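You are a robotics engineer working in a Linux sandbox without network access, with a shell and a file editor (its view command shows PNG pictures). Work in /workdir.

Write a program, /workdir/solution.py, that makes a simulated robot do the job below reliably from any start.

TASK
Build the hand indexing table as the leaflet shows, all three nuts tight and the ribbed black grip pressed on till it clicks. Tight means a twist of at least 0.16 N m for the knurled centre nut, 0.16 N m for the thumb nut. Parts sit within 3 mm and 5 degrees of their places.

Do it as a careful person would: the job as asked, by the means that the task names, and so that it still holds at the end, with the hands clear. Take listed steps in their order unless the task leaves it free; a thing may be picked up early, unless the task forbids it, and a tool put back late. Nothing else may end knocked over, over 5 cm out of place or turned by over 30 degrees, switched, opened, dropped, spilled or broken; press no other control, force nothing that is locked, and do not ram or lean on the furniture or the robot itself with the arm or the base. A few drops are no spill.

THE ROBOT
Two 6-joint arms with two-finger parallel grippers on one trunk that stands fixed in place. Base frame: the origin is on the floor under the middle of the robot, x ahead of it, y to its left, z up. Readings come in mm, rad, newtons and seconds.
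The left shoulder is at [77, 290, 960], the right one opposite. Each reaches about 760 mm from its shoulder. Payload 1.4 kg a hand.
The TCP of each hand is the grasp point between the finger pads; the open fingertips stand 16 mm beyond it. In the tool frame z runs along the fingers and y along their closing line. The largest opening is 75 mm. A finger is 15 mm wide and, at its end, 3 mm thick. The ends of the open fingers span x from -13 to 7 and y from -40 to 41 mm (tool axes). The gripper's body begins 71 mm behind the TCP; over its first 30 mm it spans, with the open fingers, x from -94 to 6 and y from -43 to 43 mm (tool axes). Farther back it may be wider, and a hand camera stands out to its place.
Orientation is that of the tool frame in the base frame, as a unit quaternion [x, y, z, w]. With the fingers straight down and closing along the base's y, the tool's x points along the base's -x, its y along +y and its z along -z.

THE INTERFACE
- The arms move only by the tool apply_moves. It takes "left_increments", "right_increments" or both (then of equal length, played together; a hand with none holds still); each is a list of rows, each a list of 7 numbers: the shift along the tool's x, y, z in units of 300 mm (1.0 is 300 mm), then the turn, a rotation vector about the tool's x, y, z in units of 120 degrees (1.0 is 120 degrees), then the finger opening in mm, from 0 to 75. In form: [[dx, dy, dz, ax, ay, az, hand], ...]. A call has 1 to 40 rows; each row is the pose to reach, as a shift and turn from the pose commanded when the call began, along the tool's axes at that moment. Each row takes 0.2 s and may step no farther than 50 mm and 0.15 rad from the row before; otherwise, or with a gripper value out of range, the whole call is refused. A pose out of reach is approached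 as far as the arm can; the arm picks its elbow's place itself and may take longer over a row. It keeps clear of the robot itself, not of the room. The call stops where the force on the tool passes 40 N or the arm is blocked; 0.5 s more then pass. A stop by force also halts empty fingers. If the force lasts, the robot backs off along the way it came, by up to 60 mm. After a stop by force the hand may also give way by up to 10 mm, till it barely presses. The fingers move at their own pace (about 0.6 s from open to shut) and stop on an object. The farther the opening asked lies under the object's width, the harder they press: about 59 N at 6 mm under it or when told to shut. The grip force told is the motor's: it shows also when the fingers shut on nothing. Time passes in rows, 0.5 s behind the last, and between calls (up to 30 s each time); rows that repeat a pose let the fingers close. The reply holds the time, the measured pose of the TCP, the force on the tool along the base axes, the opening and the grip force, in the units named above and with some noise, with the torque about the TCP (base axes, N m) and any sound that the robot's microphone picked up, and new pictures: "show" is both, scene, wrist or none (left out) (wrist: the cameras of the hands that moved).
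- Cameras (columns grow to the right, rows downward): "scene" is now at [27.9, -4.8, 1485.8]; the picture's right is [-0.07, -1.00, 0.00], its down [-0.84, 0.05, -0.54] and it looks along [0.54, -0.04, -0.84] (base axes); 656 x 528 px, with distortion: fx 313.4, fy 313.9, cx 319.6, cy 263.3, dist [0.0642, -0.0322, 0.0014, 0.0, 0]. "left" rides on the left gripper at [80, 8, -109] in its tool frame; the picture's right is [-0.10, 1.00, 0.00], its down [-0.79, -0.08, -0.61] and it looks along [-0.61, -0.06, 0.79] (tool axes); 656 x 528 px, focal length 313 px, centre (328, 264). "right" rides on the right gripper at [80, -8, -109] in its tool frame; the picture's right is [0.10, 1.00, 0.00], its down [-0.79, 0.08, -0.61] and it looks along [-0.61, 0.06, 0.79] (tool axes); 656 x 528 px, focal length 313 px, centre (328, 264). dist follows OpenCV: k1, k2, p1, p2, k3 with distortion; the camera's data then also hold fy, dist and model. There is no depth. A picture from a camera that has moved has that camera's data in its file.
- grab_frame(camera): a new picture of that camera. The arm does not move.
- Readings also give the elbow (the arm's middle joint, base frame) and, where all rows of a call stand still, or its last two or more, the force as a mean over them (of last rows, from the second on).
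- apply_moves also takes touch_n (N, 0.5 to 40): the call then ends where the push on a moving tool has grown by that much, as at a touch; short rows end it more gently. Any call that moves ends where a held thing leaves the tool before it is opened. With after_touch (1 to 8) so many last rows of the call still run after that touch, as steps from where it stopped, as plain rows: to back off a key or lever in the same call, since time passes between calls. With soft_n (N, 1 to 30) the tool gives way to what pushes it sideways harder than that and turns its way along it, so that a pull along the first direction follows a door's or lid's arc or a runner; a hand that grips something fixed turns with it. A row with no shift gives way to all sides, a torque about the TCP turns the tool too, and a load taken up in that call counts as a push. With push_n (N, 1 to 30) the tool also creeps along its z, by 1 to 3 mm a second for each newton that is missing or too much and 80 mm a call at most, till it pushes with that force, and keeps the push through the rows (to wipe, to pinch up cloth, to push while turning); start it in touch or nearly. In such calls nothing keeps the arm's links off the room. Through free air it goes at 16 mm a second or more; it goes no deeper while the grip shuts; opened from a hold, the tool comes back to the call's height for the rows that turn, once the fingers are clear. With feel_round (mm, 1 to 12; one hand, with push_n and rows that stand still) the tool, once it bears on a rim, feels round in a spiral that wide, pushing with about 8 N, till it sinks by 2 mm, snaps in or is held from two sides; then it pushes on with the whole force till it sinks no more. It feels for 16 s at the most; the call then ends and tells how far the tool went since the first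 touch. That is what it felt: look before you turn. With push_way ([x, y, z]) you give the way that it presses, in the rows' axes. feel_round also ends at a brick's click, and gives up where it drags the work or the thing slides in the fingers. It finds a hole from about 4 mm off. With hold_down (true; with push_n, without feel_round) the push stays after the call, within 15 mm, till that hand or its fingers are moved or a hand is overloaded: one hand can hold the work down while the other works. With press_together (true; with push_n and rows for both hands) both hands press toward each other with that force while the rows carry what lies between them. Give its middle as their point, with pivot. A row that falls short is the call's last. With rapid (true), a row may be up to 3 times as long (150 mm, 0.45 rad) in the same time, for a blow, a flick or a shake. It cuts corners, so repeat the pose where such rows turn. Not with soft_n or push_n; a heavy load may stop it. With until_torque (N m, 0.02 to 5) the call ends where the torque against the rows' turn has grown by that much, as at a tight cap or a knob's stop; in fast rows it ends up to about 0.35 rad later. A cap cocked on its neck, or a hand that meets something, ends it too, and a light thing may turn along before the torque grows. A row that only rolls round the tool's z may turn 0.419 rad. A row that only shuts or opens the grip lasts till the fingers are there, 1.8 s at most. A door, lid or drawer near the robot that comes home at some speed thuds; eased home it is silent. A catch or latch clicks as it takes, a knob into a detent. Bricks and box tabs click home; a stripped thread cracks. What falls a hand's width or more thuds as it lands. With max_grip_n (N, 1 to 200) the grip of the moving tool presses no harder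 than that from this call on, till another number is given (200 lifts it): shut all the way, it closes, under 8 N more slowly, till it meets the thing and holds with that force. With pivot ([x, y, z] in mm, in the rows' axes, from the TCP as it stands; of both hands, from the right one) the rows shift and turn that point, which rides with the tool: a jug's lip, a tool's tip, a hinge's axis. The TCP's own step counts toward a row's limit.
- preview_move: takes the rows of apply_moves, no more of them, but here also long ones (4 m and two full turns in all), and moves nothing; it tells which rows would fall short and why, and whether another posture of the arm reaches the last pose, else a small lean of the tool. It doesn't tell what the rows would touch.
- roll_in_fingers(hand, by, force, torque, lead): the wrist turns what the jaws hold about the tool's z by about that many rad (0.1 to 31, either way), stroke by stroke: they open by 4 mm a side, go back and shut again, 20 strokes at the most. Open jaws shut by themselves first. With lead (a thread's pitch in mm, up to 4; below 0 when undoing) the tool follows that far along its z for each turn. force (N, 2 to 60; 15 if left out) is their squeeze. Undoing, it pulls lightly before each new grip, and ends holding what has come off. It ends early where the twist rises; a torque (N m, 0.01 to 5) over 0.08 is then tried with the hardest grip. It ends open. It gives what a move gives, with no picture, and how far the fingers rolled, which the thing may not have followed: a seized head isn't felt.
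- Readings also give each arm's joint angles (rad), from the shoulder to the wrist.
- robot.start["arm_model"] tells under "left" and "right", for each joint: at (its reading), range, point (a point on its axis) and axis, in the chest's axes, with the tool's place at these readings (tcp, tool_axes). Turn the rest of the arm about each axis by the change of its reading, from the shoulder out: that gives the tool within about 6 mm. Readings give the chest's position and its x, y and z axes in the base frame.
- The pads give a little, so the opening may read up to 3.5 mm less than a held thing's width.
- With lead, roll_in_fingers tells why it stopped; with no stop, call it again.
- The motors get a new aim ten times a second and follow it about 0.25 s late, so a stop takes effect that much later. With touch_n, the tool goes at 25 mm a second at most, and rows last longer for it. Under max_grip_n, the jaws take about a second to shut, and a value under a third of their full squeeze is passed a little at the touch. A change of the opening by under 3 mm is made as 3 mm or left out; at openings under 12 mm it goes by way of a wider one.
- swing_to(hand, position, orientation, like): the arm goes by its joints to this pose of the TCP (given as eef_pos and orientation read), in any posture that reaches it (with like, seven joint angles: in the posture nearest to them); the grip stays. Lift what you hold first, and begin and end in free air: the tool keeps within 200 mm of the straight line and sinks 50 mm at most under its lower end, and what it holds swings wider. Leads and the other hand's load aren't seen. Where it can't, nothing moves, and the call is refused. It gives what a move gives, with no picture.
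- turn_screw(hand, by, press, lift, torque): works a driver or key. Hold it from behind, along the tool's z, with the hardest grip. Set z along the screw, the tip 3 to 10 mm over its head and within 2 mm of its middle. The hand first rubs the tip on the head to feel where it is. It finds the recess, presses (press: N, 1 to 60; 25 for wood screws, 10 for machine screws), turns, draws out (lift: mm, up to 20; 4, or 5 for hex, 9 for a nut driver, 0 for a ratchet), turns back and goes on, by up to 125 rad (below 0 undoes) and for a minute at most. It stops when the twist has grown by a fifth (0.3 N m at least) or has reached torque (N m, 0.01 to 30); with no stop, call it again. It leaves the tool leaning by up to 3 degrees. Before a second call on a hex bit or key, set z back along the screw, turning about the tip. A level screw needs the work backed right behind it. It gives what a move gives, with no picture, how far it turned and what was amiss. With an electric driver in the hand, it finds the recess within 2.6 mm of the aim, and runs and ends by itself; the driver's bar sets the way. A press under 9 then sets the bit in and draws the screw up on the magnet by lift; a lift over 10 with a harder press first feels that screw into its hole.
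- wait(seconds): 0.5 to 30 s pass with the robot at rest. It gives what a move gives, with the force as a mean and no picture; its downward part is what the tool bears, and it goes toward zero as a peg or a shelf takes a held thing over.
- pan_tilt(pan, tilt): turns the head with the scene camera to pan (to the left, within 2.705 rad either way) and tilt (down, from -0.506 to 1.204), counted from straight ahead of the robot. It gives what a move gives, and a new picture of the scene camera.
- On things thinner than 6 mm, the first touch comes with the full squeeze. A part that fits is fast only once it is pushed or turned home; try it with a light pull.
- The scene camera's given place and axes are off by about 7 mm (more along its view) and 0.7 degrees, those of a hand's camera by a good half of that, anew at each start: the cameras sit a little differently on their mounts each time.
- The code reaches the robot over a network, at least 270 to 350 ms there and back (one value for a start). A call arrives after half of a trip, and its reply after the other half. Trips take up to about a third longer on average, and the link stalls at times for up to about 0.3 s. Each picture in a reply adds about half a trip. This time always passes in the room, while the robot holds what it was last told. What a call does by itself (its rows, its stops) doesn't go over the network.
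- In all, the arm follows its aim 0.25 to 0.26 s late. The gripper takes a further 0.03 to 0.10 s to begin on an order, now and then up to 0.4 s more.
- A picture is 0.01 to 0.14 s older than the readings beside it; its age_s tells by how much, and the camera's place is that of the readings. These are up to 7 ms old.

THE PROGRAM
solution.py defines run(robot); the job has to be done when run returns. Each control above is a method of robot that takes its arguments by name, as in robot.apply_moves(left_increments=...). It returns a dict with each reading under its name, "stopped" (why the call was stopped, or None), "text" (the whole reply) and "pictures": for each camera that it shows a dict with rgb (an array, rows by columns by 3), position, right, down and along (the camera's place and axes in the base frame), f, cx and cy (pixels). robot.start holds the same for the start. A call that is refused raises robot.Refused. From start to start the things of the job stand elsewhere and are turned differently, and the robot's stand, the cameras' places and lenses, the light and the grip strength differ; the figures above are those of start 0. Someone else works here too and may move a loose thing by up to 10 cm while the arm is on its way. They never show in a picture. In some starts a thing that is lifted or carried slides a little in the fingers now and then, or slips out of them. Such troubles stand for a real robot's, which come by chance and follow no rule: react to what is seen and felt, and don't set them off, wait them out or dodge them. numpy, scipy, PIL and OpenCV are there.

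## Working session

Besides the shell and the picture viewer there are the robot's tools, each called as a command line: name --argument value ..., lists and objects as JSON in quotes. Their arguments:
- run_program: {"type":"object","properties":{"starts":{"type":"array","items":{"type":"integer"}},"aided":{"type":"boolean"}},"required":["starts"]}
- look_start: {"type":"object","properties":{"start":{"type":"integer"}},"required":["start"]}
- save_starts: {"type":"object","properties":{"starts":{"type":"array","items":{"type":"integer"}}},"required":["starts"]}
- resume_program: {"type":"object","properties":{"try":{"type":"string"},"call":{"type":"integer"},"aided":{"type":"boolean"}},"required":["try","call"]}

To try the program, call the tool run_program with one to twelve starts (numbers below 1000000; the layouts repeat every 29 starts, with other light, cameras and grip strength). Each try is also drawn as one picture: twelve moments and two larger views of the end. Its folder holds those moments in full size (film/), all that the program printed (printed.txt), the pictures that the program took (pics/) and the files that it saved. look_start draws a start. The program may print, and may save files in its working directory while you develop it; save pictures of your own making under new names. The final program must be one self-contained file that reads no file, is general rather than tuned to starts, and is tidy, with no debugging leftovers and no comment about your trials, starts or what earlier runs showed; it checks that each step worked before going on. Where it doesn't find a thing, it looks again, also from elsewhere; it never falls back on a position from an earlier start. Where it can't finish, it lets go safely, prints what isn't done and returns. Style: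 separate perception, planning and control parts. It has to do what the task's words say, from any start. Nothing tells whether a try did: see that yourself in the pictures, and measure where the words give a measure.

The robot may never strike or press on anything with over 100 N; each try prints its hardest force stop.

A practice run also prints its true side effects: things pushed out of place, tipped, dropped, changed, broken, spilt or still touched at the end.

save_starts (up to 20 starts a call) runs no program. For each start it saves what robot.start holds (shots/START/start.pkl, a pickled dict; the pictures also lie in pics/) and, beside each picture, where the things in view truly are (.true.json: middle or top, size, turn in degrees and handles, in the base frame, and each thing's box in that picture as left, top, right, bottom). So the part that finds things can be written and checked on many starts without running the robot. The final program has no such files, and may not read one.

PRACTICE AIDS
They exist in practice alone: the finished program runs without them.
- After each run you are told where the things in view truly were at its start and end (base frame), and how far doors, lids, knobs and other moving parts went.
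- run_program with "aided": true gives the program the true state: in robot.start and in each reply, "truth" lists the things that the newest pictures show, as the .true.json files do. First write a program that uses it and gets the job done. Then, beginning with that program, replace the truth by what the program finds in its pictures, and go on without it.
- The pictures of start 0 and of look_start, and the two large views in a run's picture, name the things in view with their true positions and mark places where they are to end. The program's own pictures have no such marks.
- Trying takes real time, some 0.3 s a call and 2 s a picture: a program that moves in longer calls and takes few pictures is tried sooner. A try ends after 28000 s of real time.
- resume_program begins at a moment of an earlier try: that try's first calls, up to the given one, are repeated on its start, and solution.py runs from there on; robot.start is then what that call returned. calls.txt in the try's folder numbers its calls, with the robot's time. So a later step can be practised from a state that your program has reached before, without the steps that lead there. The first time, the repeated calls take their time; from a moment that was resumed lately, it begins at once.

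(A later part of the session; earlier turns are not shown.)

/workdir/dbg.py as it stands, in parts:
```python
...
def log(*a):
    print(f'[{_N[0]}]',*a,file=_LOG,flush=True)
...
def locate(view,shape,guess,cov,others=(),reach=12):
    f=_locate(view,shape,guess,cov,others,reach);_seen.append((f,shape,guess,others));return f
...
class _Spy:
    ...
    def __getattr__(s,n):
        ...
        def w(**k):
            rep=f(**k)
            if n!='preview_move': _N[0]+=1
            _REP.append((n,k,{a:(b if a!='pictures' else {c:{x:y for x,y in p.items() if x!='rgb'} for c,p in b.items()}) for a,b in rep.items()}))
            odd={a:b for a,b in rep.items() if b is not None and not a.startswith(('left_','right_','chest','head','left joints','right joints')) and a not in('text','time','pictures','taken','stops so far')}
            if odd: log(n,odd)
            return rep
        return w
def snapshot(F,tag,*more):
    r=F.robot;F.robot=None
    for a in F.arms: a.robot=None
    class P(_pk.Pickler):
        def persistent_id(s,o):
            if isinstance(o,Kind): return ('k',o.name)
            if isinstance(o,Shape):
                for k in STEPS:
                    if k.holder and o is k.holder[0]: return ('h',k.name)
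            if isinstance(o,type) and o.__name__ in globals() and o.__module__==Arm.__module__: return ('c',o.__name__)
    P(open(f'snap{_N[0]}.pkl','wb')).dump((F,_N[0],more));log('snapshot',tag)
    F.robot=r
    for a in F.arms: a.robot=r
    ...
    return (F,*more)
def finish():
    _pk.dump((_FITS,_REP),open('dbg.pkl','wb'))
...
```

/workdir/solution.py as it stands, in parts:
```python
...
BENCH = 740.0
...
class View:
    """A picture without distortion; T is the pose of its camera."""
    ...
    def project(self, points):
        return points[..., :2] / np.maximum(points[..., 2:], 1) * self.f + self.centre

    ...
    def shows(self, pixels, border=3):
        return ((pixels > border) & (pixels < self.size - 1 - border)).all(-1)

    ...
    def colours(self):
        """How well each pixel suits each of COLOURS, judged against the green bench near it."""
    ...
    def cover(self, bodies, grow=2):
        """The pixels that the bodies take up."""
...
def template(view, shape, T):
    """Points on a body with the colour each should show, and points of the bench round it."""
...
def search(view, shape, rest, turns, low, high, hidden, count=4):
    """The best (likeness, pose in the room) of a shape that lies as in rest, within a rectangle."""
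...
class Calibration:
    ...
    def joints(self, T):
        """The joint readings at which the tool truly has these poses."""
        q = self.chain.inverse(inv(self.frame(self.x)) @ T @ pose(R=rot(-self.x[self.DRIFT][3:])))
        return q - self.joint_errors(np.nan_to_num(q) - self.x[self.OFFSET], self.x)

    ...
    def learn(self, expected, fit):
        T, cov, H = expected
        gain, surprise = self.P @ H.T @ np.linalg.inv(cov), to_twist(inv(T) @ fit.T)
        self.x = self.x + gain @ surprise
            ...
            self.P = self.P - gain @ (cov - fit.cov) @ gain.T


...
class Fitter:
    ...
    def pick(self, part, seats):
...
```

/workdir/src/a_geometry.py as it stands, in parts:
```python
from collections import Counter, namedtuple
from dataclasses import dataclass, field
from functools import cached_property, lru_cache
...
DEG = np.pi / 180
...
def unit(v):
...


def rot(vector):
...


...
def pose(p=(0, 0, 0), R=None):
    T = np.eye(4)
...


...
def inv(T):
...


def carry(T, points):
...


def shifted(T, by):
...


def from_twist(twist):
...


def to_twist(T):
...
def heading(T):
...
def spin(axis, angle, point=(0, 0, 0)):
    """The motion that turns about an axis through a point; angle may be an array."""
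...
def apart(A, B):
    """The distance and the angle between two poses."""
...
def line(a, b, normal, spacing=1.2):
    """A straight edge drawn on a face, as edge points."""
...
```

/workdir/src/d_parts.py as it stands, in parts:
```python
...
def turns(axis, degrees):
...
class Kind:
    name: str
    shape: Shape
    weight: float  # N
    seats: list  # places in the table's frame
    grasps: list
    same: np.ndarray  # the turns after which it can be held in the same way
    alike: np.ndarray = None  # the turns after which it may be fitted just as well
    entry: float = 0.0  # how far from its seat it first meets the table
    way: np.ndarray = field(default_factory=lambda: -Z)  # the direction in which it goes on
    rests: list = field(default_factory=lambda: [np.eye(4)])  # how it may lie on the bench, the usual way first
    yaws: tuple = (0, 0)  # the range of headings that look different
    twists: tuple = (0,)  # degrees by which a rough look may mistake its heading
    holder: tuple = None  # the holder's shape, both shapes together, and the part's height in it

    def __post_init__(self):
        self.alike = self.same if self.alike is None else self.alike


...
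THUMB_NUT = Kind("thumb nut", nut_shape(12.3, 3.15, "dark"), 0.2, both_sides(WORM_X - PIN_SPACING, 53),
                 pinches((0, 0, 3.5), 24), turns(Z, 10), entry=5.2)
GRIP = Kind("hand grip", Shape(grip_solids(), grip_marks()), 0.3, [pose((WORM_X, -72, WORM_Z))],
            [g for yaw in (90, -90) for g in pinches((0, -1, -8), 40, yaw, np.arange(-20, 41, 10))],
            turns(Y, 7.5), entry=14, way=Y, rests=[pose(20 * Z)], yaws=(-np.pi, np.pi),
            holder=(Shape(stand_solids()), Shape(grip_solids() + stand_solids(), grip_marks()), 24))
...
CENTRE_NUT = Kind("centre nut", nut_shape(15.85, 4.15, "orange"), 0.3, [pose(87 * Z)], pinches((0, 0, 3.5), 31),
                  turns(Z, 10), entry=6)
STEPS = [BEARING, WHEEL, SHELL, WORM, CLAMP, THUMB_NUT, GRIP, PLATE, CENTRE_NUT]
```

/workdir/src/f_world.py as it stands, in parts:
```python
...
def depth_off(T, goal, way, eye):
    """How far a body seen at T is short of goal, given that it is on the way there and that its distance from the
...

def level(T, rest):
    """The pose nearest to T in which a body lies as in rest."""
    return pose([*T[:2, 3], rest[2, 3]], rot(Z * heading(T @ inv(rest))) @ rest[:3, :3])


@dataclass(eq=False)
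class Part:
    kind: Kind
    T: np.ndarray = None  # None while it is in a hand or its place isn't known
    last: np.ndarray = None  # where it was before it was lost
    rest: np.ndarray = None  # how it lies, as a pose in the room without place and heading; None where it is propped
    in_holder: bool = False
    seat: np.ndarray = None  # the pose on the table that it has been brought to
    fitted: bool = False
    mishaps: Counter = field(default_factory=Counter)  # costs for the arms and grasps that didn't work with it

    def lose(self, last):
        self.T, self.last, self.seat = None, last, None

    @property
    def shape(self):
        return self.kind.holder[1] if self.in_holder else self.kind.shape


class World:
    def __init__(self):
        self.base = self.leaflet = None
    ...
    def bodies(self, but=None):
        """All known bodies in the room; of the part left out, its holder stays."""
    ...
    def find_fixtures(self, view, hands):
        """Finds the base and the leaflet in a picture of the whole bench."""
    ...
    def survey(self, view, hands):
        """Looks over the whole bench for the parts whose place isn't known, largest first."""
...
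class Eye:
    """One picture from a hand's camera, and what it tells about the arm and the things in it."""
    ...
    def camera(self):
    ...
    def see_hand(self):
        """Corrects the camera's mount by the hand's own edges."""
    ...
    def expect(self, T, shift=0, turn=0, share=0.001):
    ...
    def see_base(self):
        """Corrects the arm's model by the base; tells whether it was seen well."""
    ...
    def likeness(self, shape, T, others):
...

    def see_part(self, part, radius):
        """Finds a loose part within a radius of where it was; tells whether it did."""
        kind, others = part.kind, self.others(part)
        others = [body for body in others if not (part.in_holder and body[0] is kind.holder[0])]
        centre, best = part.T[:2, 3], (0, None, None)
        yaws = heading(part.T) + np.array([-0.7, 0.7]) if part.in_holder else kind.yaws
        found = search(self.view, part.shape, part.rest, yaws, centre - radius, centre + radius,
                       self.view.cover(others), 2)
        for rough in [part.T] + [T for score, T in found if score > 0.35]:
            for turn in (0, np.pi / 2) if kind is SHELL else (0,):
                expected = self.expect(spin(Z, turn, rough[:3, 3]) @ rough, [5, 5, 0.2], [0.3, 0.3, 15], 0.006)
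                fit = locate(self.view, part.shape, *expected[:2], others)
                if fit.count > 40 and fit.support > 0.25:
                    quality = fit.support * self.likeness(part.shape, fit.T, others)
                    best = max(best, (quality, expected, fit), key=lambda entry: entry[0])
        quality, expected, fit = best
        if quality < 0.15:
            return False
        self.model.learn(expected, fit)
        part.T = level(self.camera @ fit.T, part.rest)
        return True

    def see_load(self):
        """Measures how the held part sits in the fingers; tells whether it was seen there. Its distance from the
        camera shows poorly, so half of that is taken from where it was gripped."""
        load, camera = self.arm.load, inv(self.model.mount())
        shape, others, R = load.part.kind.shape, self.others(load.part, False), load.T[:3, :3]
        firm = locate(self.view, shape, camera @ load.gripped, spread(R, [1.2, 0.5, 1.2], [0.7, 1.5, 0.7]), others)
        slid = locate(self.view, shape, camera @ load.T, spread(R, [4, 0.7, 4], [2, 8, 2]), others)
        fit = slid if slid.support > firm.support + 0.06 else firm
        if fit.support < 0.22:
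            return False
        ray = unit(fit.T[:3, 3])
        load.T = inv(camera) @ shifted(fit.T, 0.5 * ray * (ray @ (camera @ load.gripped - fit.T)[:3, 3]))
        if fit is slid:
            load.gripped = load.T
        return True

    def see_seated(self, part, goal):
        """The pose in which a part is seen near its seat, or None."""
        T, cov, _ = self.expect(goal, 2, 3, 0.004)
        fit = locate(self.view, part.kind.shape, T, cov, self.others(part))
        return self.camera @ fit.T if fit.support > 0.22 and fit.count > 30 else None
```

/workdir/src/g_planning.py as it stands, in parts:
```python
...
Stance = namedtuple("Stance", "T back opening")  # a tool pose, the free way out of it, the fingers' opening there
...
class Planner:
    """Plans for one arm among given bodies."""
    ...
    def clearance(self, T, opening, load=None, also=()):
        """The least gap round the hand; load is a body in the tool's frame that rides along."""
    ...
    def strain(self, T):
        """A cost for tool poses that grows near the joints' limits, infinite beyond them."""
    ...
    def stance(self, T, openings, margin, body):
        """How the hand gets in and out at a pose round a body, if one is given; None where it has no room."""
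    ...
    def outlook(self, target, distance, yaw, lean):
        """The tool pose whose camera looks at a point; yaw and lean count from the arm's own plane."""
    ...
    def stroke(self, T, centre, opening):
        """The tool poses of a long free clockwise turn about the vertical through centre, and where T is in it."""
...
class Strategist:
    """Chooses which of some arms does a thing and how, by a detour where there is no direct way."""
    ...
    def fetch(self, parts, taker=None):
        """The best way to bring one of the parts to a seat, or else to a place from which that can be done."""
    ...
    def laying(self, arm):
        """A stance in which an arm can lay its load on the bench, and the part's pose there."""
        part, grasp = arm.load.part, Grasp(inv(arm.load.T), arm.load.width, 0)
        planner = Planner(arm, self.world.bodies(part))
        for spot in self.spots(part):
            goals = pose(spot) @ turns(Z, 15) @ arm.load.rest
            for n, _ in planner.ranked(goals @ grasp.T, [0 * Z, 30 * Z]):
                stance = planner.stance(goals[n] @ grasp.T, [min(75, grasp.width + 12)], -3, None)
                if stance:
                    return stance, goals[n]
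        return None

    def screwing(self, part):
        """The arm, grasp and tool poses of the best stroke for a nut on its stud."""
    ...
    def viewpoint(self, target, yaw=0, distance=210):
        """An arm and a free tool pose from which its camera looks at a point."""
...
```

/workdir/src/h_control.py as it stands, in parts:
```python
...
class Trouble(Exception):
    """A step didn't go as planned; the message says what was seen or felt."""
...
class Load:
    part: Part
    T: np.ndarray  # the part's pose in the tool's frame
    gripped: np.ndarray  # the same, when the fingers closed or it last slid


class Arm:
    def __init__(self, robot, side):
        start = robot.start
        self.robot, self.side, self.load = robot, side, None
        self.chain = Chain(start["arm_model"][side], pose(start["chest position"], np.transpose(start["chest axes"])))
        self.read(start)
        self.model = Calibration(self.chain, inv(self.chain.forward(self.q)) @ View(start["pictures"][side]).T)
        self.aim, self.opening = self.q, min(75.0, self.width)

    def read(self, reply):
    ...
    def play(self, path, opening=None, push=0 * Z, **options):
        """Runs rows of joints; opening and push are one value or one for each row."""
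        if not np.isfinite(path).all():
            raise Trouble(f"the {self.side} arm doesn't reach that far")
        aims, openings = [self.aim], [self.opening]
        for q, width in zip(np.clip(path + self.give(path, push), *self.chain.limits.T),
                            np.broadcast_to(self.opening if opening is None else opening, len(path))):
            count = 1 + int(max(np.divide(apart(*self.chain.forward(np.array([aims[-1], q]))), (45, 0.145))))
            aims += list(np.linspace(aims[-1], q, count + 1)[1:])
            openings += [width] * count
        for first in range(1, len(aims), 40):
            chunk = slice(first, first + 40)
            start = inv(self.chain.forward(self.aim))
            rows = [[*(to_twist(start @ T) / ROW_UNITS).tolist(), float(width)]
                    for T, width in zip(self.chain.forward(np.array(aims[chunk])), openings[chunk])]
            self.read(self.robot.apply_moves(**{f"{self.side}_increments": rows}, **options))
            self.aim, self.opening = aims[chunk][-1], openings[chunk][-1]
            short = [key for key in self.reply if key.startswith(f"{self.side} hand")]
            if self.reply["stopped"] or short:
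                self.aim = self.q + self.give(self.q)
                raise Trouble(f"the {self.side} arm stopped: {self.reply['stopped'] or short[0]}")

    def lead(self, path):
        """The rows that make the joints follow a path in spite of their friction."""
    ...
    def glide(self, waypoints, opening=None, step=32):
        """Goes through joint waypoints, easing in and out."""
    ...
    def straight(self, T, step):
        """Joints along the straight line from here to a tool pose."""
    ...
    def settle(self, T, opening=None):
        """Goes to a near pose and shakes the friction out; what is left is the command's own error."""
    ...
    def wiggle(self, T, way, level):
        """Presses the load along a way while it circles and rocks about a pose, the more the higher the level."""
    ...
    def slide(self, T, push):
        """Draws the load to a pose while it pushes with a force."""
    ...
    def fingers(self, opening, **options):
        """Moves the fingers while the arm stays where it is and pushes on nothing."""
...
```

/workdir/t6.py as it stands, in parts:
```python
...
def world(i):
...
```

View /workdir/m.png

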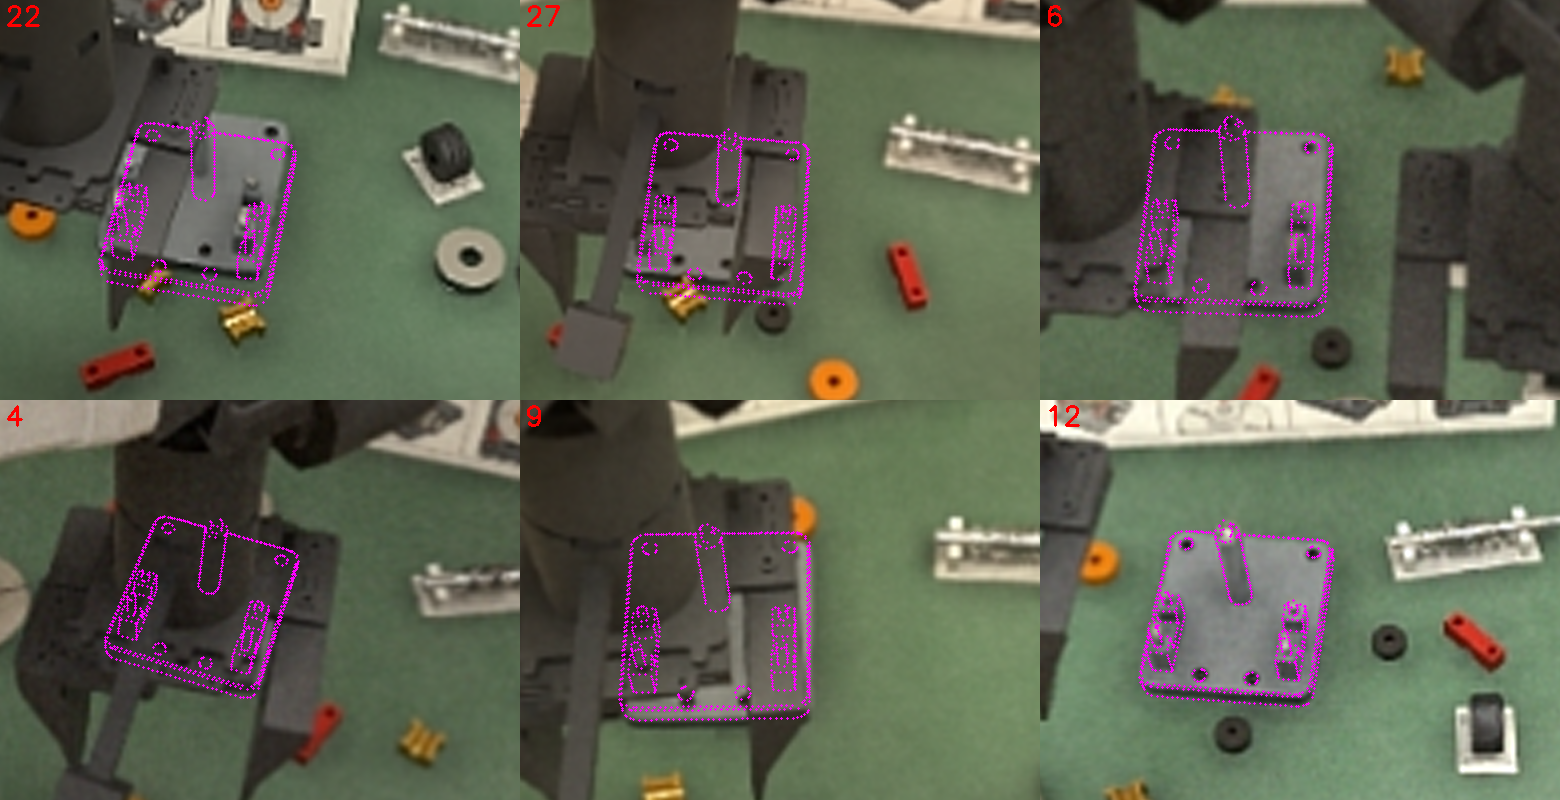

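```bash
cd /workdir && export OMP_NUM_THREADS=1 OPENBLAS_NUM_THREADS=1 && python3 - <<'E'
p='src/f_world.py';s=open(p).read()
s=s.replace('''def level(T, rest):''','''def nearest(poses, T):
    """Of several poses the one that is turned least from T."""
    return poses[np.einsum("nij,ij->n", poses[:, :3, :3], T[:3, :3]).argmax()]


def level(T, rest):''')
a=s.index('    def see_part(');b=s.index('    def see_load(')
s=s[:a]+'''    def see_part(self, part, radius):
        """Finds a loose part within a radius of where it was; tells whether it did."""
        if part.rest is None:
            seen = self.see_near(part, part.T)
            part.T = part.T if seen is None else seen
            return seen is not None
        kind, others = part.kind, self.others(part)
        others = [body for body in others if not (part.in_holder and body[0] is kind.holder[0])]
        centre, best = part.T[:2, 3], (0, None, None)
        yaws = heading(part.T) + np.array([-0.7, 0.7]) if part.in_holder else kind.yaws
        found = search(self.view, part.shape, part.rest, yaws, centre - radius, centre + radius,
                       self.view.cover(others), 2)
        for rough in [part.T] + [T for score, T in found if score > 0.35]:
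            for twist in kind.twists:
                expected = self.expect(spin(Z, twist * DEG, rough[:3, 3]) @ rough, [5, 5, 0.2], [0.3, 0.3, 15], 0.006)
                fit = locate(self.view, part.shape, *expected[:2], others)
                if fit.count > 40 and fit.support > 0.25:
                    quality = fit.support * self.likeness(part.shape, fit.T, others)
                    best = max(best, (quality, expected, fit), key=lambda entry: entry[0])
        quality, expected, fit = best
        if quality < 0.15:
            return False
        self.model.learn(expected, fit)
        seen = level(self.camera @ fit.T, part.rest)
        part.T = seen if kind.holder else nearest(seen @ kind.alike, part.T)
        return True

    def vacant(self, part):
        """Whether bare bench shows where a part should lie."""
        points, colour = template(self.view, part.shape, inv(self.camera) @ part.T)
        pixels = self.view.project(points[colour > 0])
        u, v = pixels[self.view.shows(pixels)].round().astype(int).T
        bench = self.view.colours[v, u, 0] * ~self.view.cover(self.others(part))[v, u]
        return bench.sum() > 0.6 * len(pixels)

    def see_neighbours(self, part):
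        """Checks the loose parts round a part; one that has gone from its place and isn't near it is lost."""
        for other in self.world.parts:
            if other is part or other.T is None or other.seat is not None or apart(other.T, part.T)[0] > 140:
                continue
            middle = carry(inv(self.camera), other.T[:3, 3])
            if middle[2] > 100 and self.view.shows(self.view.project(middle), 25) and not self.see_part(other, 12):
                if self.vacant(other) and not self.see_part(other, 120):
                    other.lose(other.T)

'''+s[b:]
s=s.replace('''    def see_seated(self, part, goal):
        """The pose in which a part is seen near its seat, or None."""
        T, cov, _ = self.expect(goal, 2, 3, 0.004)''','''    def see_near(self, part, place):
        """The pose in which a part is seen close to a given one, or None."""
        T, cov, _ = self.expect(place, 2, 3, 0.004)''')
open(p,'w').write(s)

p='src/h_control.py';s=open(p).read()
s=s.replace('''    gripped: np.ndarray  # the same, when the fingers closed or it last slid
''','''    gripped: np.ndarray  # the same, when the fingers closed or it last slid
    width: float
''')
s=s.replace('''        self.robot, self.side, self.load = robot, side, None
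''','''        self.robot, self.side, self.load = robot, side, None
        self.exit = None  # while the hand is close among things: a Stance whose pose is in free air
''')
s=s.replace('''    @property
    def point(self):''','''    @property
    def twist(self):
        """The torque about the vertical with which the hand turns something clockwise."""
        return self.reply[f"{self.side}_wrist_torque"][2]

    @property
    def point(self):''')
s=s.replace('''            self.read(self.robot.apply_moves(**{f"{self.side}_increments": rows}, **options))
''','''            try:
                self.read(self.robot.apply_moves(**{f"{self.side}_increments": rows}, **options))
            except self.robot.Refused as refusal:
                raise Trouble(f"a move of the {self.side} arm was refused: {refusal}") from refusal
''')
open(p,'w').write(s)

p='src/g_planning.py';s=open(p).read()
s=s.replace('goals = pose(spot) @ turns(Z, 15) @ arm.load.rest','goals = pose(spot) @ turns(Z, 15) @ part.kind.rests[0]')
open(p,'w').write(s)

p='src/d_parts.py';s=open(p).read()
s=s.replace('''    holder: tuple = None ''','''    squeeze: float = 0.0  # of a nut: the grip in N with which the fingers slip on it only when it is well tight
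    holder: tuple = None ''')
s=s.replace('turns(Z, 10), entry=5.2)','turns(Z, 10), entry=5.2, squeeze=38)').replace('turns(Z, 10), entry=6)','turns(Z, 10), entry=6, squeeze=31)')
open(p,'w').write(s)
E
cat > src/i_skills.py <<'E'


# ======================================================================================
# Control II: what a hand can do with a part, each thing checked by sight or touch
# ======================================================================================

TIGHT = 0.26  # N m as read at the wrist: the 0.16 that is asked for, the wrist's friction and a margin


class Hands:
    def __init__(self, robot, world):
        self.world, self.arms = world, [Arm(robot, side) for side in ("left", "right")]
        self.strategist = Strategist(world, self.arms)

    def planner(self, arm, part=None):
        others = [body for other in self.arms if other is not arm for body in other.bodies()]
        return Planner(arm, self.world.bodies(part) + others)

    def look(self, arm):
        eye = Eye(arm, arm.view(), self.world)
        eye.see_base()
        return eye

    def sight(self, arm, goal):
        """Looks at the held part; returns the tool's pose that brings it to goal."""
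        if not self.look(arm).see_load():
            raise Trouble("it isn't seen in the fingers")
        return goal @ inv(arm.load.T)

    def travel(self, arm, T, opening=None):
        load = arm.load and (arm.load.part.kind.shape, arm.load.T)
        target = arm.model.joints(T)
        width = arm.width if opening is None else max(opening, arm.width)
        route = np.isfinite(target).all() and self.planner(arm).route(arm.q, target, width, load)
        if not route:
            raise Trouble(f"there is no free way for the {arm.side} arm")
        arm.exit = None
        arm.glide(route, opening)

    @staticmethod
    def park_pose(arm):
        foot = arm.chain.points[0]
        return pose([foot[0] + 200, 1.45 * foot[1], 1000], np.diag([-1.0, 1, -1]))

    def park(self, but=None):
        for arm in self.arms:
            if arm is not but and apart(arm.T, self.park_pose(arm))[0] > 50:
                self.travel(arm, self.park_pose(arm))

    def look_at(self, point, yaw=0):
        """A look at a point with whichever hand gets there best; None if neither does."""
        arm, T = self.strategist.viewpoint(point, yaw) or (None, None)
        if arm is None:
            return None
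        self.park(but=arm)
        self.travel(arm, T, 75)
        return self.look(arm)

    def hover(self, plan):
        """Brings a hand over a part and looks; returns the plan that suits what it sees."""
        arm, part = plan.arm, plan.part
        self.park(but=arm)
        for _ in range(3):
            self.travel(arm, shifted(plan.pick.T, 70 * plan.pick.back), 75)
            eye = self.look(arm)
            if not (eye.see_part(part, 30) or eye.see_part(part, 140)):
                part.lose(part.T)
                raise Trouble("it isn't where it was")
            eye.see_neighbours(part)
            before, plan = plan, self.strategist.fetch([part], arm)
            if plan is None or (before.final and not plan.final):
                raise Trouble("as it truly lies, it can't be taken in the way that was planned")
            if np.all(np.less(apart(before.pick.T, plan.pick.T), (15, 0.3))):
                return plan
        raise Trouble("it shows differently at each look")

    def grasp(self, plan):
        """Goes down on a part from over it and closes the fingers."""
        arm, part, before = plan.arm, plan.part, plan.part.T
        hold = inv(part.T) @ plan.pick.T
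        arm.settle(shifted(plan.pick.T, 28 * plan.pick.back), plan.pick.opening)
        arm.exit = plan.pick._replace(T=shifted(plan.pick.T, 50 * plan.pick.back))
        if not self.look(arm).see_part(part, 12) or np.any(np.greater(apart(before, part.T), (6, 0.25))):
            raise Trouble("it doesn't lie as it did a moment ago")
        target = part.T @ hold
        arm.line(target, 6)
        for _ in range(2):
            if apart(arm.T, target)[0] > 1.5:
                arm.line(target)
        at = inv(arm.T) @ part.T
        arm.fingers(0, max_grip_n=45)
        if abs(arm.width + 0.5 - plan.grasp.width) > 3:
            raise Trouble(f"the fingers closed to {arm.width} mm instead of {plan.grasp.width}")
        held = from_twist(to_twist(at @ hold) * [1, 0, 1, 0, 1, 0]) @ inv(hold)
        arm.load = Load(part, held, held, arm.width)
        if part.in_holder:
            self.world.clutter.append((part.kind.holder[0], part.T))
        part.T, part.in_holder = None, False
        arm.exit = Stance(shifted(arm.T, 25 * Z), Z, plan.pick.opening)

    def present(self, arm, stance, goal):
        """Brings the held part to just before its seat's entry."""
        kind = arm.load.part.kind
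        entry = -kind.way * (kind.entry + 4)
        self.travel(arm, shifted(stance.T, entry + 25 * stance.back))
        for _ in range(2):
            seated = self.sight(arm, goal)
            if np.any(np.greater(apart(seated, stance.T), (4, 5 * DEG))) and self.planner(arm).clearance(
                    seated, arm.width + 5) < 0:
                raise Trouble("it has slid too far in the fingers")
            aside = np.linalg.norm(np.cross((seated - arm.T)[:3, 3], kind.way))
            if aside < 1.2 and apart(arm.T, shifted(seated, entry))[0] < 4:
                break
            arm.settle(shifted(seated, entry))

    def feed(self, arm, goal, way, tolerance=2.0):
        """Feeds the held part along a way to goal. Where it bears on a rim it is slid towards the middle, where it
        jams it is wiggled."""
        def offset():
            whole = (goal - arm.T @ arm.load.T)[:3, 3]
            return whole @ way, whole - way * (whole @ way)

        seated, force, stuck = goal @ inv(arm.load.T), 0.5, 0
        for _ in range(50):
            before, aside = offset()
            guess = 0.12 * stuck * rot(way * 2.4 * stuck) @ X
            toward = unit(aside + guess)
            if not stuck:
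                step = min(14, before + 6)
                arm.line(shifted(seated, way * (step - before)), 2.5)
            elif stuck % 3 == 0 or (stuck == 1 and np.linalg.norm(aside) < 0.6):
                arm.wiggle(shifted(seated, -way * before), way, min(1 + stuck // 4, 4))
            else:
                arm.slide(shifted(seated, guess + 0.8 * toward - way * before), 2 * way + force * toward)
            free = before - offset()[0] > (2.5 if stuck else step - 5) and offset()[0] > tolerance
            if not free:
                seated = self.sight(arm, goal)
                log('   feed', stuck, 'depth %.1f' % offset()[0], 'aside', offset()[1].round(1), 'f %.2f' % force, 'off %.1f' % depth_off(arm.T @ arm.load.T, goal, way, arm.model.camera(arm.q)[:3, 3]))
                if offset()[0] < 5 and depth_off(arm.T @ arm.load.T, goal, way, arm.model.camera(arm.q)[:3, 3]) < tolerance:
                    return
                if stuck % 3:
                    force = np.clip(force + np.clip(0.15 * ((offset()[1] + guess) @ toward + 0.8), -0.4, 0.35), 0.2, 2.5)
            stuck = 0 if free else stuck + 1
            if stuck > 18:
                break
        raise Trouble(f"it stays {offset()[0]:.0f} mm short of its seat")

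    @staticmethod
    def is_fast(arm, way):
        """Whether the held part withstands a light pull against the way it went on."""
        arm.play(np.array([arm.q] * 2))
        before = arm.T
        arm.line(shifted(before, -7 * way), 2.5)
        given = (before - arm.T)[:3, 3] @ way
        log('   pull', given)
        arm.line(before, 2.5)
        return given < 3.5

    def press_on(self, arm, goal, way):
        """Slides the held grip on its shaft and pushes ever harder till it clicks."""
        self.feed(arm, shifted(goal, -7 * way), way)
        ramp_up_and_down = np.interp(range(12), [-1, 4, 6, 11], [0, 1, 1, 0])[:, None]
        for force in (4, 18, 24, 30):
            q = arm.model.joints(self.sight(arm, goal))
            with suppress(Stopped):
                arm.play(np.array([q] * 12), push=force * ramp_up_and_down * way, max_grip_n=200)
            if any(sound in str(arm.reply.get("heard")) for sound in ("snap", "click")):
                break
        if not self.is_fast(arm, way):
            raise Trouble("it doesn't click on")

    def start_nut(self, arm, goal):
        """Sets the held nut on its stud and gives it a first turn."""
        part = arm.load.part
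        self.feed(arm, shifted(goal, (part.kind.entry - 1.5) * Z), -Z, 2.5)
        T = shifted(goal @ inv(arm.load.T), (part.kind.entry - 3) * Z)
        tools, first = self.planner(arm, part).stroke(T, goal[:3, 3], arm.width + 9)
        log('   first stroke', len(tools), first)
        arm.play(arm.lead(arm.model.joints(tools[first:])), push=-Z, max_grip_n=part.kind.squeeze)
        arm.exit = arm.exit._replace(T=shifted(arm.T, 15 * Z))
        if not self.is_fast(arm, -Z):
            raise Trouble("it doesn't catch its thread")

    def tighten(self, part):
        """Turns a nut down its stud stroke by stroke, till the fingers slip on it with enough twist."""
        arm, grasp, tools = self.strategist.screwing(part) or (None, None, None)
        if arm is None:
            raise Trouble("there is no room to turn it")
        opening, squeeze, middle = grasp.width + 10, part.kind.squeeze, len(tools) // 2
        log('   stroke', arm.side, len(tools), grasp.cost)
        self.park(but=arm)
        self.travel(arm, shifted(tools[middle], 45 * Z), opening)
        self.look(arm)
        arm.settle(shifted(tools[middle], 22 * Z))
        self.look(arm)
        arm.line(tools[middle], 5)
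        q, at = arm.model.joints(tools), middle
        try:
            for _ in range(int(12 * 48 / len(tools))):
                arm.play(arm.lead(q[at::-1]), opening)
                arm.play(arm.lead(np.vstack([q[:1], q[:1], q])), 0, max_grip_n=squeeze)
                log('   turn', arm.twist, 'lag', ((arm.aim - arm.q) / DEG).round(1), 'w', arm.width, arm.reply[arm.side + '_grasp_force'])
                if abs(arm.width + 0.5 - grasp.width) > 3:
                    raise Trouble(f"the fingers closed to {arm.width} mm on it")
                at, hard = len(q) - 1, arm.twist > 0.11
                arm.play(np.array([arm.q] * 2), opening)
                if hard:
                    at = max(0, middle - 3)
                    arm.play(arm.lead(q[at:][::-1]))
                    arm.fingers(0, max_grip_n=squeeze)
                    twists = []
                    while max(twists, default=0) < TIGHT and at < min(middle + 5, len(q) - 1):
                        at += 1
                        arm.play(arm.lead(np.linspace(q[at - 1], q[at], 3)[1:]))
                        twists.append(arm.twist)
                    log('   twists', twists)
                    arm.play(np.array([arm.q] * 2), opening)
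                    if max(twists) >= TIGHT:
                        return arm
                    squeeze += 6 * (max(twists) > 0.15)
            raise Trouble("it doesn't get tight")
        finally:
            arm.exit = Stance(shifted(arm.T, 30 * Z), Z, opening)

    def release(self, arm, stance, place):
        """Lets go of the held part, which then is at a place, and backs out."""
        arm.load.part.T, arm.load = place, None
        arm.play(np.array([arm.q] * 2))
        arm.exit = stance._replace(T=shifted(arm.T, 70 * stance.back))
        self.back_out(arm)

    @staticmethod
    def back_out(arm):
        """Draws a hand out to free air, with the fingers open unless they hold a part."""
        way_out, arm.exit = arm.exit, None
        if way_out and not arm.load:
            arm.fingers(way_out.opening)
        if way_out:
            shift = (way_out.T - arm.T)[:3, 3]
            path = np.vstack([arm.straight(shifted(arm.T, share * shift), 5)[first:] for share, first in ((1, 0),)])
            path = path[np.isfinite(path).all(1)]
            if len(path):
                arm.play(arm.lead(path[np.r_[:min(5, len(path) - 1), 5:len(path) - 1:2, len(path) - 1]]))

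    def lay(self, arm, stance, goal):
        """Lays the held part on the bench."""
        part = arm.load.part
        self.travel(arm, shifted(stance.T, 28 * Z))
        self.look(arm).see_load()
        arm.exit = stance._replace(T=arm.T, back=Z)
        arm.line(shifted(goal @ inv(arm.load.T), -2.5 * Z), 4)
        part.rest, part.seat = pose(BENCH * Z) @ part.kind.rests[0], None
        self.release(arm, stance, level(arm.T @ arm.load.T, part.rest))
E
cat > src/j_job.py <<'E'


# ======================================================================================
# The job: the leaflet's steps in their order, each taken up again after a trouble
# ======================================================================================

ATTEMPTS = 12


class Job:
    def __init__(self, robot):
        self.robot, self.world = robot, World()
        self.hands = Hands(robot, self.world)

    def overview(self, pan=0.05, tilt=1.0):
        view = View(self.robot.pan_tilt(pan=pan, tilt=tilt)["pictures"]["scene"])
        return view, [body for arm in self.hands.arms for body in arm.bodies()]

    def get_ready(self):
        for arm in self.hands.arms:
            Eye(arm, View(self.robot.start["pictures"][arm.side]), self.world).see_hand()
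            arm.glide([arm.model.joints(self.hands.park_pose(arm))], 75)
        for pan, tilt in ((0.05, 1.0), (0.25, 0.9), (-0.2, 0.9), (0.05, 0.75)):
            view, hands = self.overview(pan, tilt)
            if self.world.find_fixtures(view, hands):
                break
        else:
            raise Trouble("the table's base and the leaflet aren't to be seen")
        self.world.survey(view, hands)
        for arm in self.hands.arms:
            self.calibrate(arm)
            self.hands.park()

    def calibrate(self, arm):
        """Lets a hand look at the base from several sides."""
        target, good = carry(self.world.base, [-15, 0, 15]), 0
        for yaw, distance in ((0, 270), (0, 230), (60, 230), (25, 210), (-60, 230), (-25, 210), (0, 200), (40, 250)):
            planner = self.hands.planner(arm)
            views = [planner.outlook(target, distance, yaw, lean) for lean in range(5 + 15 * (good % 2), 50, 5)]
            views = [T for T in views if np.isfinite(planner.strain(T)) and planner.clearance(T, 75) > 8]
            if views and good < 5:
                self.hands.travel(arm, views[0], 75)
                eye = Eye(arm, arm.view(), self.world)
                good += eye.see_base()
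                eye.see_hand()
        if good < 3:
            raise Trouble(f"the {arm.side} camera doesn't make out the base")

    def find(self, part):
        """Looks for a part whose place isn't known."""
        self.hands.park()
        self.world.survey(*self.overview())
        eye = part.T is not None and self.hands.look_at(part.T[:3, 3])
        if not (eye and eye.see_part(part, 30)):
            part.lose(part.last)
            raise Trouble("it isn't to be found")

    def recover(self):
        """Gets the hands out into free air, and empty."""
        for arm in self.hands.arms:
            if arm.load:
                place = arm.T @ arm.load.T
                with suppress(Stopped):
                    arm.fingers(0)
                if arm.width < arm.load.width - 6:
                    arm.load.part.lose(place)
                    arm.load = None
            self.hands.back_out(arm)
            if arm.load:
                laying = self.hands.strategist.laying(arm)
                if laying is None:
                    raise Trouble("there is no place to lay it down")
                self.hands.lay(arm, *laying)

    def check_seat(self, arm, part, height=0.0):
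        """Makes sure by sight that a part sits on its seat, or no higher over it than given."""
        kind, seen = part.kind, None
        for yaw in (None, 50, -50):
            eye = self.hands.look(arm) if yaw is None else self.hands.look_at(part.seat[:3, 3], yaw)
            T = eye and eye.see_near(part, shifted(part.seat, height * Z))
            if T is not None:
                axis, seen = 1 if kind.holder else 2, T
                short, tilt = depth_off(T, part.seat, kind.way, eye.camera[:3, 3]), np.arccos(min(1, T[:3, axis] @ part.seat[:3, axis]))
                log('   seat', kind.name, 'short %.1f' % short, 'tilt %.1f' % (tilt / DEG), to_twist(inv(part.seat) @ T) * [1, 1, 1, 57, 57, 57])
                if short < height + 2.6 and tilt < 5 * DEG:
                    return
        if seen is None:
            part.lose(part.seat)
            raise Trouble("it isn't seen on its seat")
        part.T, part.rest, part.seat = seen, None, None
        raise Trouble("it doesn't sit right")

    def install(self, plan):
        """Takes the held part to its seat and leaves it there."""
        hands, arm, part, goal = self.hands, plan.arm, plan.part, plan.goal
        kind = part.kind
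        off = (goal - arm.T @ arm.load.T)[:3, 3]
        if np.linalg.norm(np.cross(off, kind.way)) > 3:
            hands.back_out(arm)
            hands.present(arm, plan.place, goal)
        arm.exit = plan.place._replace(T=shifted(goal @ inv(arm.load.T), -kind.way * (kind.entry + 8)))
        if kind.squeeze:
            hands.start_nut(arm, goal)
        elif kind is GRIP:
            hands.press_on(arm, goal, kind.way)
        else:
            hands.feed(arm, goal, kind.way)
        part.seat, part.rest = goal, None
        hands.release(arm, plan.place._replace(back=Z) if kind.squeeze else plan.place, goal)
        self.check_seat(arm, part, kind.entry if kind.squeeze else 0)

    def advance(self, parts):
        """Does the next thing that brings one of some like parts nearer to being fitted."""
        started = [part for part in parts if part.seat is not None]
        lost = [part for part in parts if part.T is None]
        if started:
            arm = self.hands.tighten(started[0])
            self.hands.back_out(arm)
            self.check_seat(arm, started[0])
            started[0].fitted = True
        elif lost:
            self.find(lost[0])
        else:
            plan = self.hands.strategist.fetch(parts)
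            if plan is None:
                raise Trouble("there is no way to take it")
            plan = self.hands.hover(plan)
            part = plan.part
            log('==', part.kind.name, plan.arm.side, 'final' if plan.final else 'STAGE', 'lean %.0f' % (np.arccos(min(1, -plan.pick.T[2, 2])) / DEG), 't', plan.arm.reply['time'])
            part.mishaps.update({plan.arm.side: 0.4, part.kind.grasps.index(plan.grasp): 0.6})
            self.hands.grasp(plan)
            if plan.final:
                self.install(plan)
                part.fitted = not part.kind.squeeze
            else:
                self.hands.back_out(plan.arm)
                self.hands.lay(plan.arm, plan.place, plan.goal)
            part.mishaps.clear()

    def fit(self, kind):
        """Fits all parts of a kind."""
        troubles, muddled = 0, False
        while parts := [part for part in self.world.parts if part.kind is kind and not part.fitted]:
            try:
                if muddled:
                    self.recover()
                    muddled = False
                self.advance(parts)
                snapshot(self, kind.name)
            except Trouble as trouble:
                print(f"{kind.name}: {trouble}")
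                log('TROUBLE', trouble)
                troubles, muddled = troubles + 1, True
                if troubles > ATTEMPTS:
                    raise

    def withdraw(self):
        """Leaves nothing in the fingers and takes the hands away from the table."""
        for _ in range(3):
            with suppress(Trouble):
                self.recover()
                self.hands.park()
                return


def run(robot):
    job = Job(robot)
    with suppress(Trouble):
        job.get_ready()
        for kind in STEPS:
            job.fit(kind)
    job.withdraw()
    missing = [part.kind.name for part in job.world.parts if not part.fitted]
    print("Not fitted: " + ", ".join(missing) if missing else "The table is built.")
E
python3 - <<'E'
p='/workdir/src/h_control.py';s=open(p).read()
s=s.replace('''@dataclass
class Load:''','''class Stopped(Trouble):
    """The robot ended a move before its last row."""


@dataclass
class Load:''').replace('raise Trouble(f"the {self.side} arm stopped:','raise Stopped(f"the {self.side} arm stopped:')
open(p,'w').write(s)
p='/workdir/src/a_geometry.py';s=open(p).read()
s=s.replace('from dataclasses','from contextlib import suppress\nfrom dataclasses')
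open(p,'w').write(s)
p='/workdir/src/i_skills.py';s=open(p).read()
s=s.replace('''            shift = (way_out.T - arm.T)[:3, 3]
            path = np.vstack([arm.straight(shifted(arm.T, share * shift), 5)[first:] for share, first in ((1, 0),)])
''','''            path = arm.straight(pose(way_out.T[:3, 3], arm.T[:3, :3]), 5)
''')
open(p,'w').write(s)

p='/workdir/dbg.py';s=open(p).read()
a=s.index('def snapshot');b=s.index('def finish')
s=s[:a]+'''def snapshot(J,tag,*more):
    r=J.robot
    class P(_pk.Pickler):
        def persistent_id(s,o):
            if o is r: return ('r',0)
            if isinstance(o,Kind): return ('k',o.name)
            if isinstance(o,Shape):
                for k in STEPS:
                    if k.holder and o is k.holder[0]: return ('h',k.name)
            if isinstance(o,type) and o.__name__ in globals() and o.__module__==Arm.__module__: return ('c',o.__name__)
    P(open(f'snap{_N[0]}.pkl','wb')).dump((J,_N[0],more));log('snapshot',tag)
def restore(path,robot):
    class U(_pk.Unpickler):
        def persistent_load(s,p):
            if p[0]=='r': return robot
            if p[0]=='c': return globals()[p[1]]
            k=[k for k in STEPS if k.name==p[1]][0];return k if p[0]=='k' else k.holder[0]
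    J,_N[0],more=U(open(path,'rb')).load()
    return (J,*more)
'''+s[b:]
s=s.replace("not in('text','time','pictures','taken','stops so far')}","not in('text','time','pictures','taken','stops so far') and not a.startswith('stopped in')}")
s+='''
_run=run
def run(robot):
    robot=_Spy(robot)
    try:
        if RESUME:
            J,=restore(RESUME,robot);globals()['Job']=lambda r:J;J.get_ready=lambda:None
            J.get_ready=_nothing
        _run(robot)
    except Exception:
        import traceback;print(traceback.format_exc()[-500:]);log(traceback.format_exc()[-700:])
    finish()
def _nothing(): pass
_ready=Job.get_ready
def _r(self):
    if not RESUME: _ready(self);snapshot(self,'ready')
Job.get_ready=_r
'''
s=s.replace('''            J,=restore(RESUME,robot);globals()['Job']=lambda r:J;J.get_ready=lambda:None
            J.get_ready=_nothing
''','''            J,=restore(RESUME,robot);Job.__init__=lambda self,r:self.__dict__.update(J.__dict__)
''').replace('def _nothing(): pass\n','')
open(p,'w').write(s)
E
cat > mk.sh <<'E'
#!/bin/bash
# mk.sh [try snapshot]
cd /workdir; cat src/*.py dbg.py $X > solution.py
if [ -n "$1" ]; then echo "RESUME='/workdir/runs/$1/snap$2.pkl'" >> solution.py; else echo "RESUME=None" >> solution.py; fi
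python3 -m py_compile solution.py && echo built
E
./mk.sh; grep -n "see_" dbg.py | head
```

```text
built
38:for _n in [n for n in dir(Eye) if n.startswith('see_')]: _wrap_eye(_n)
```

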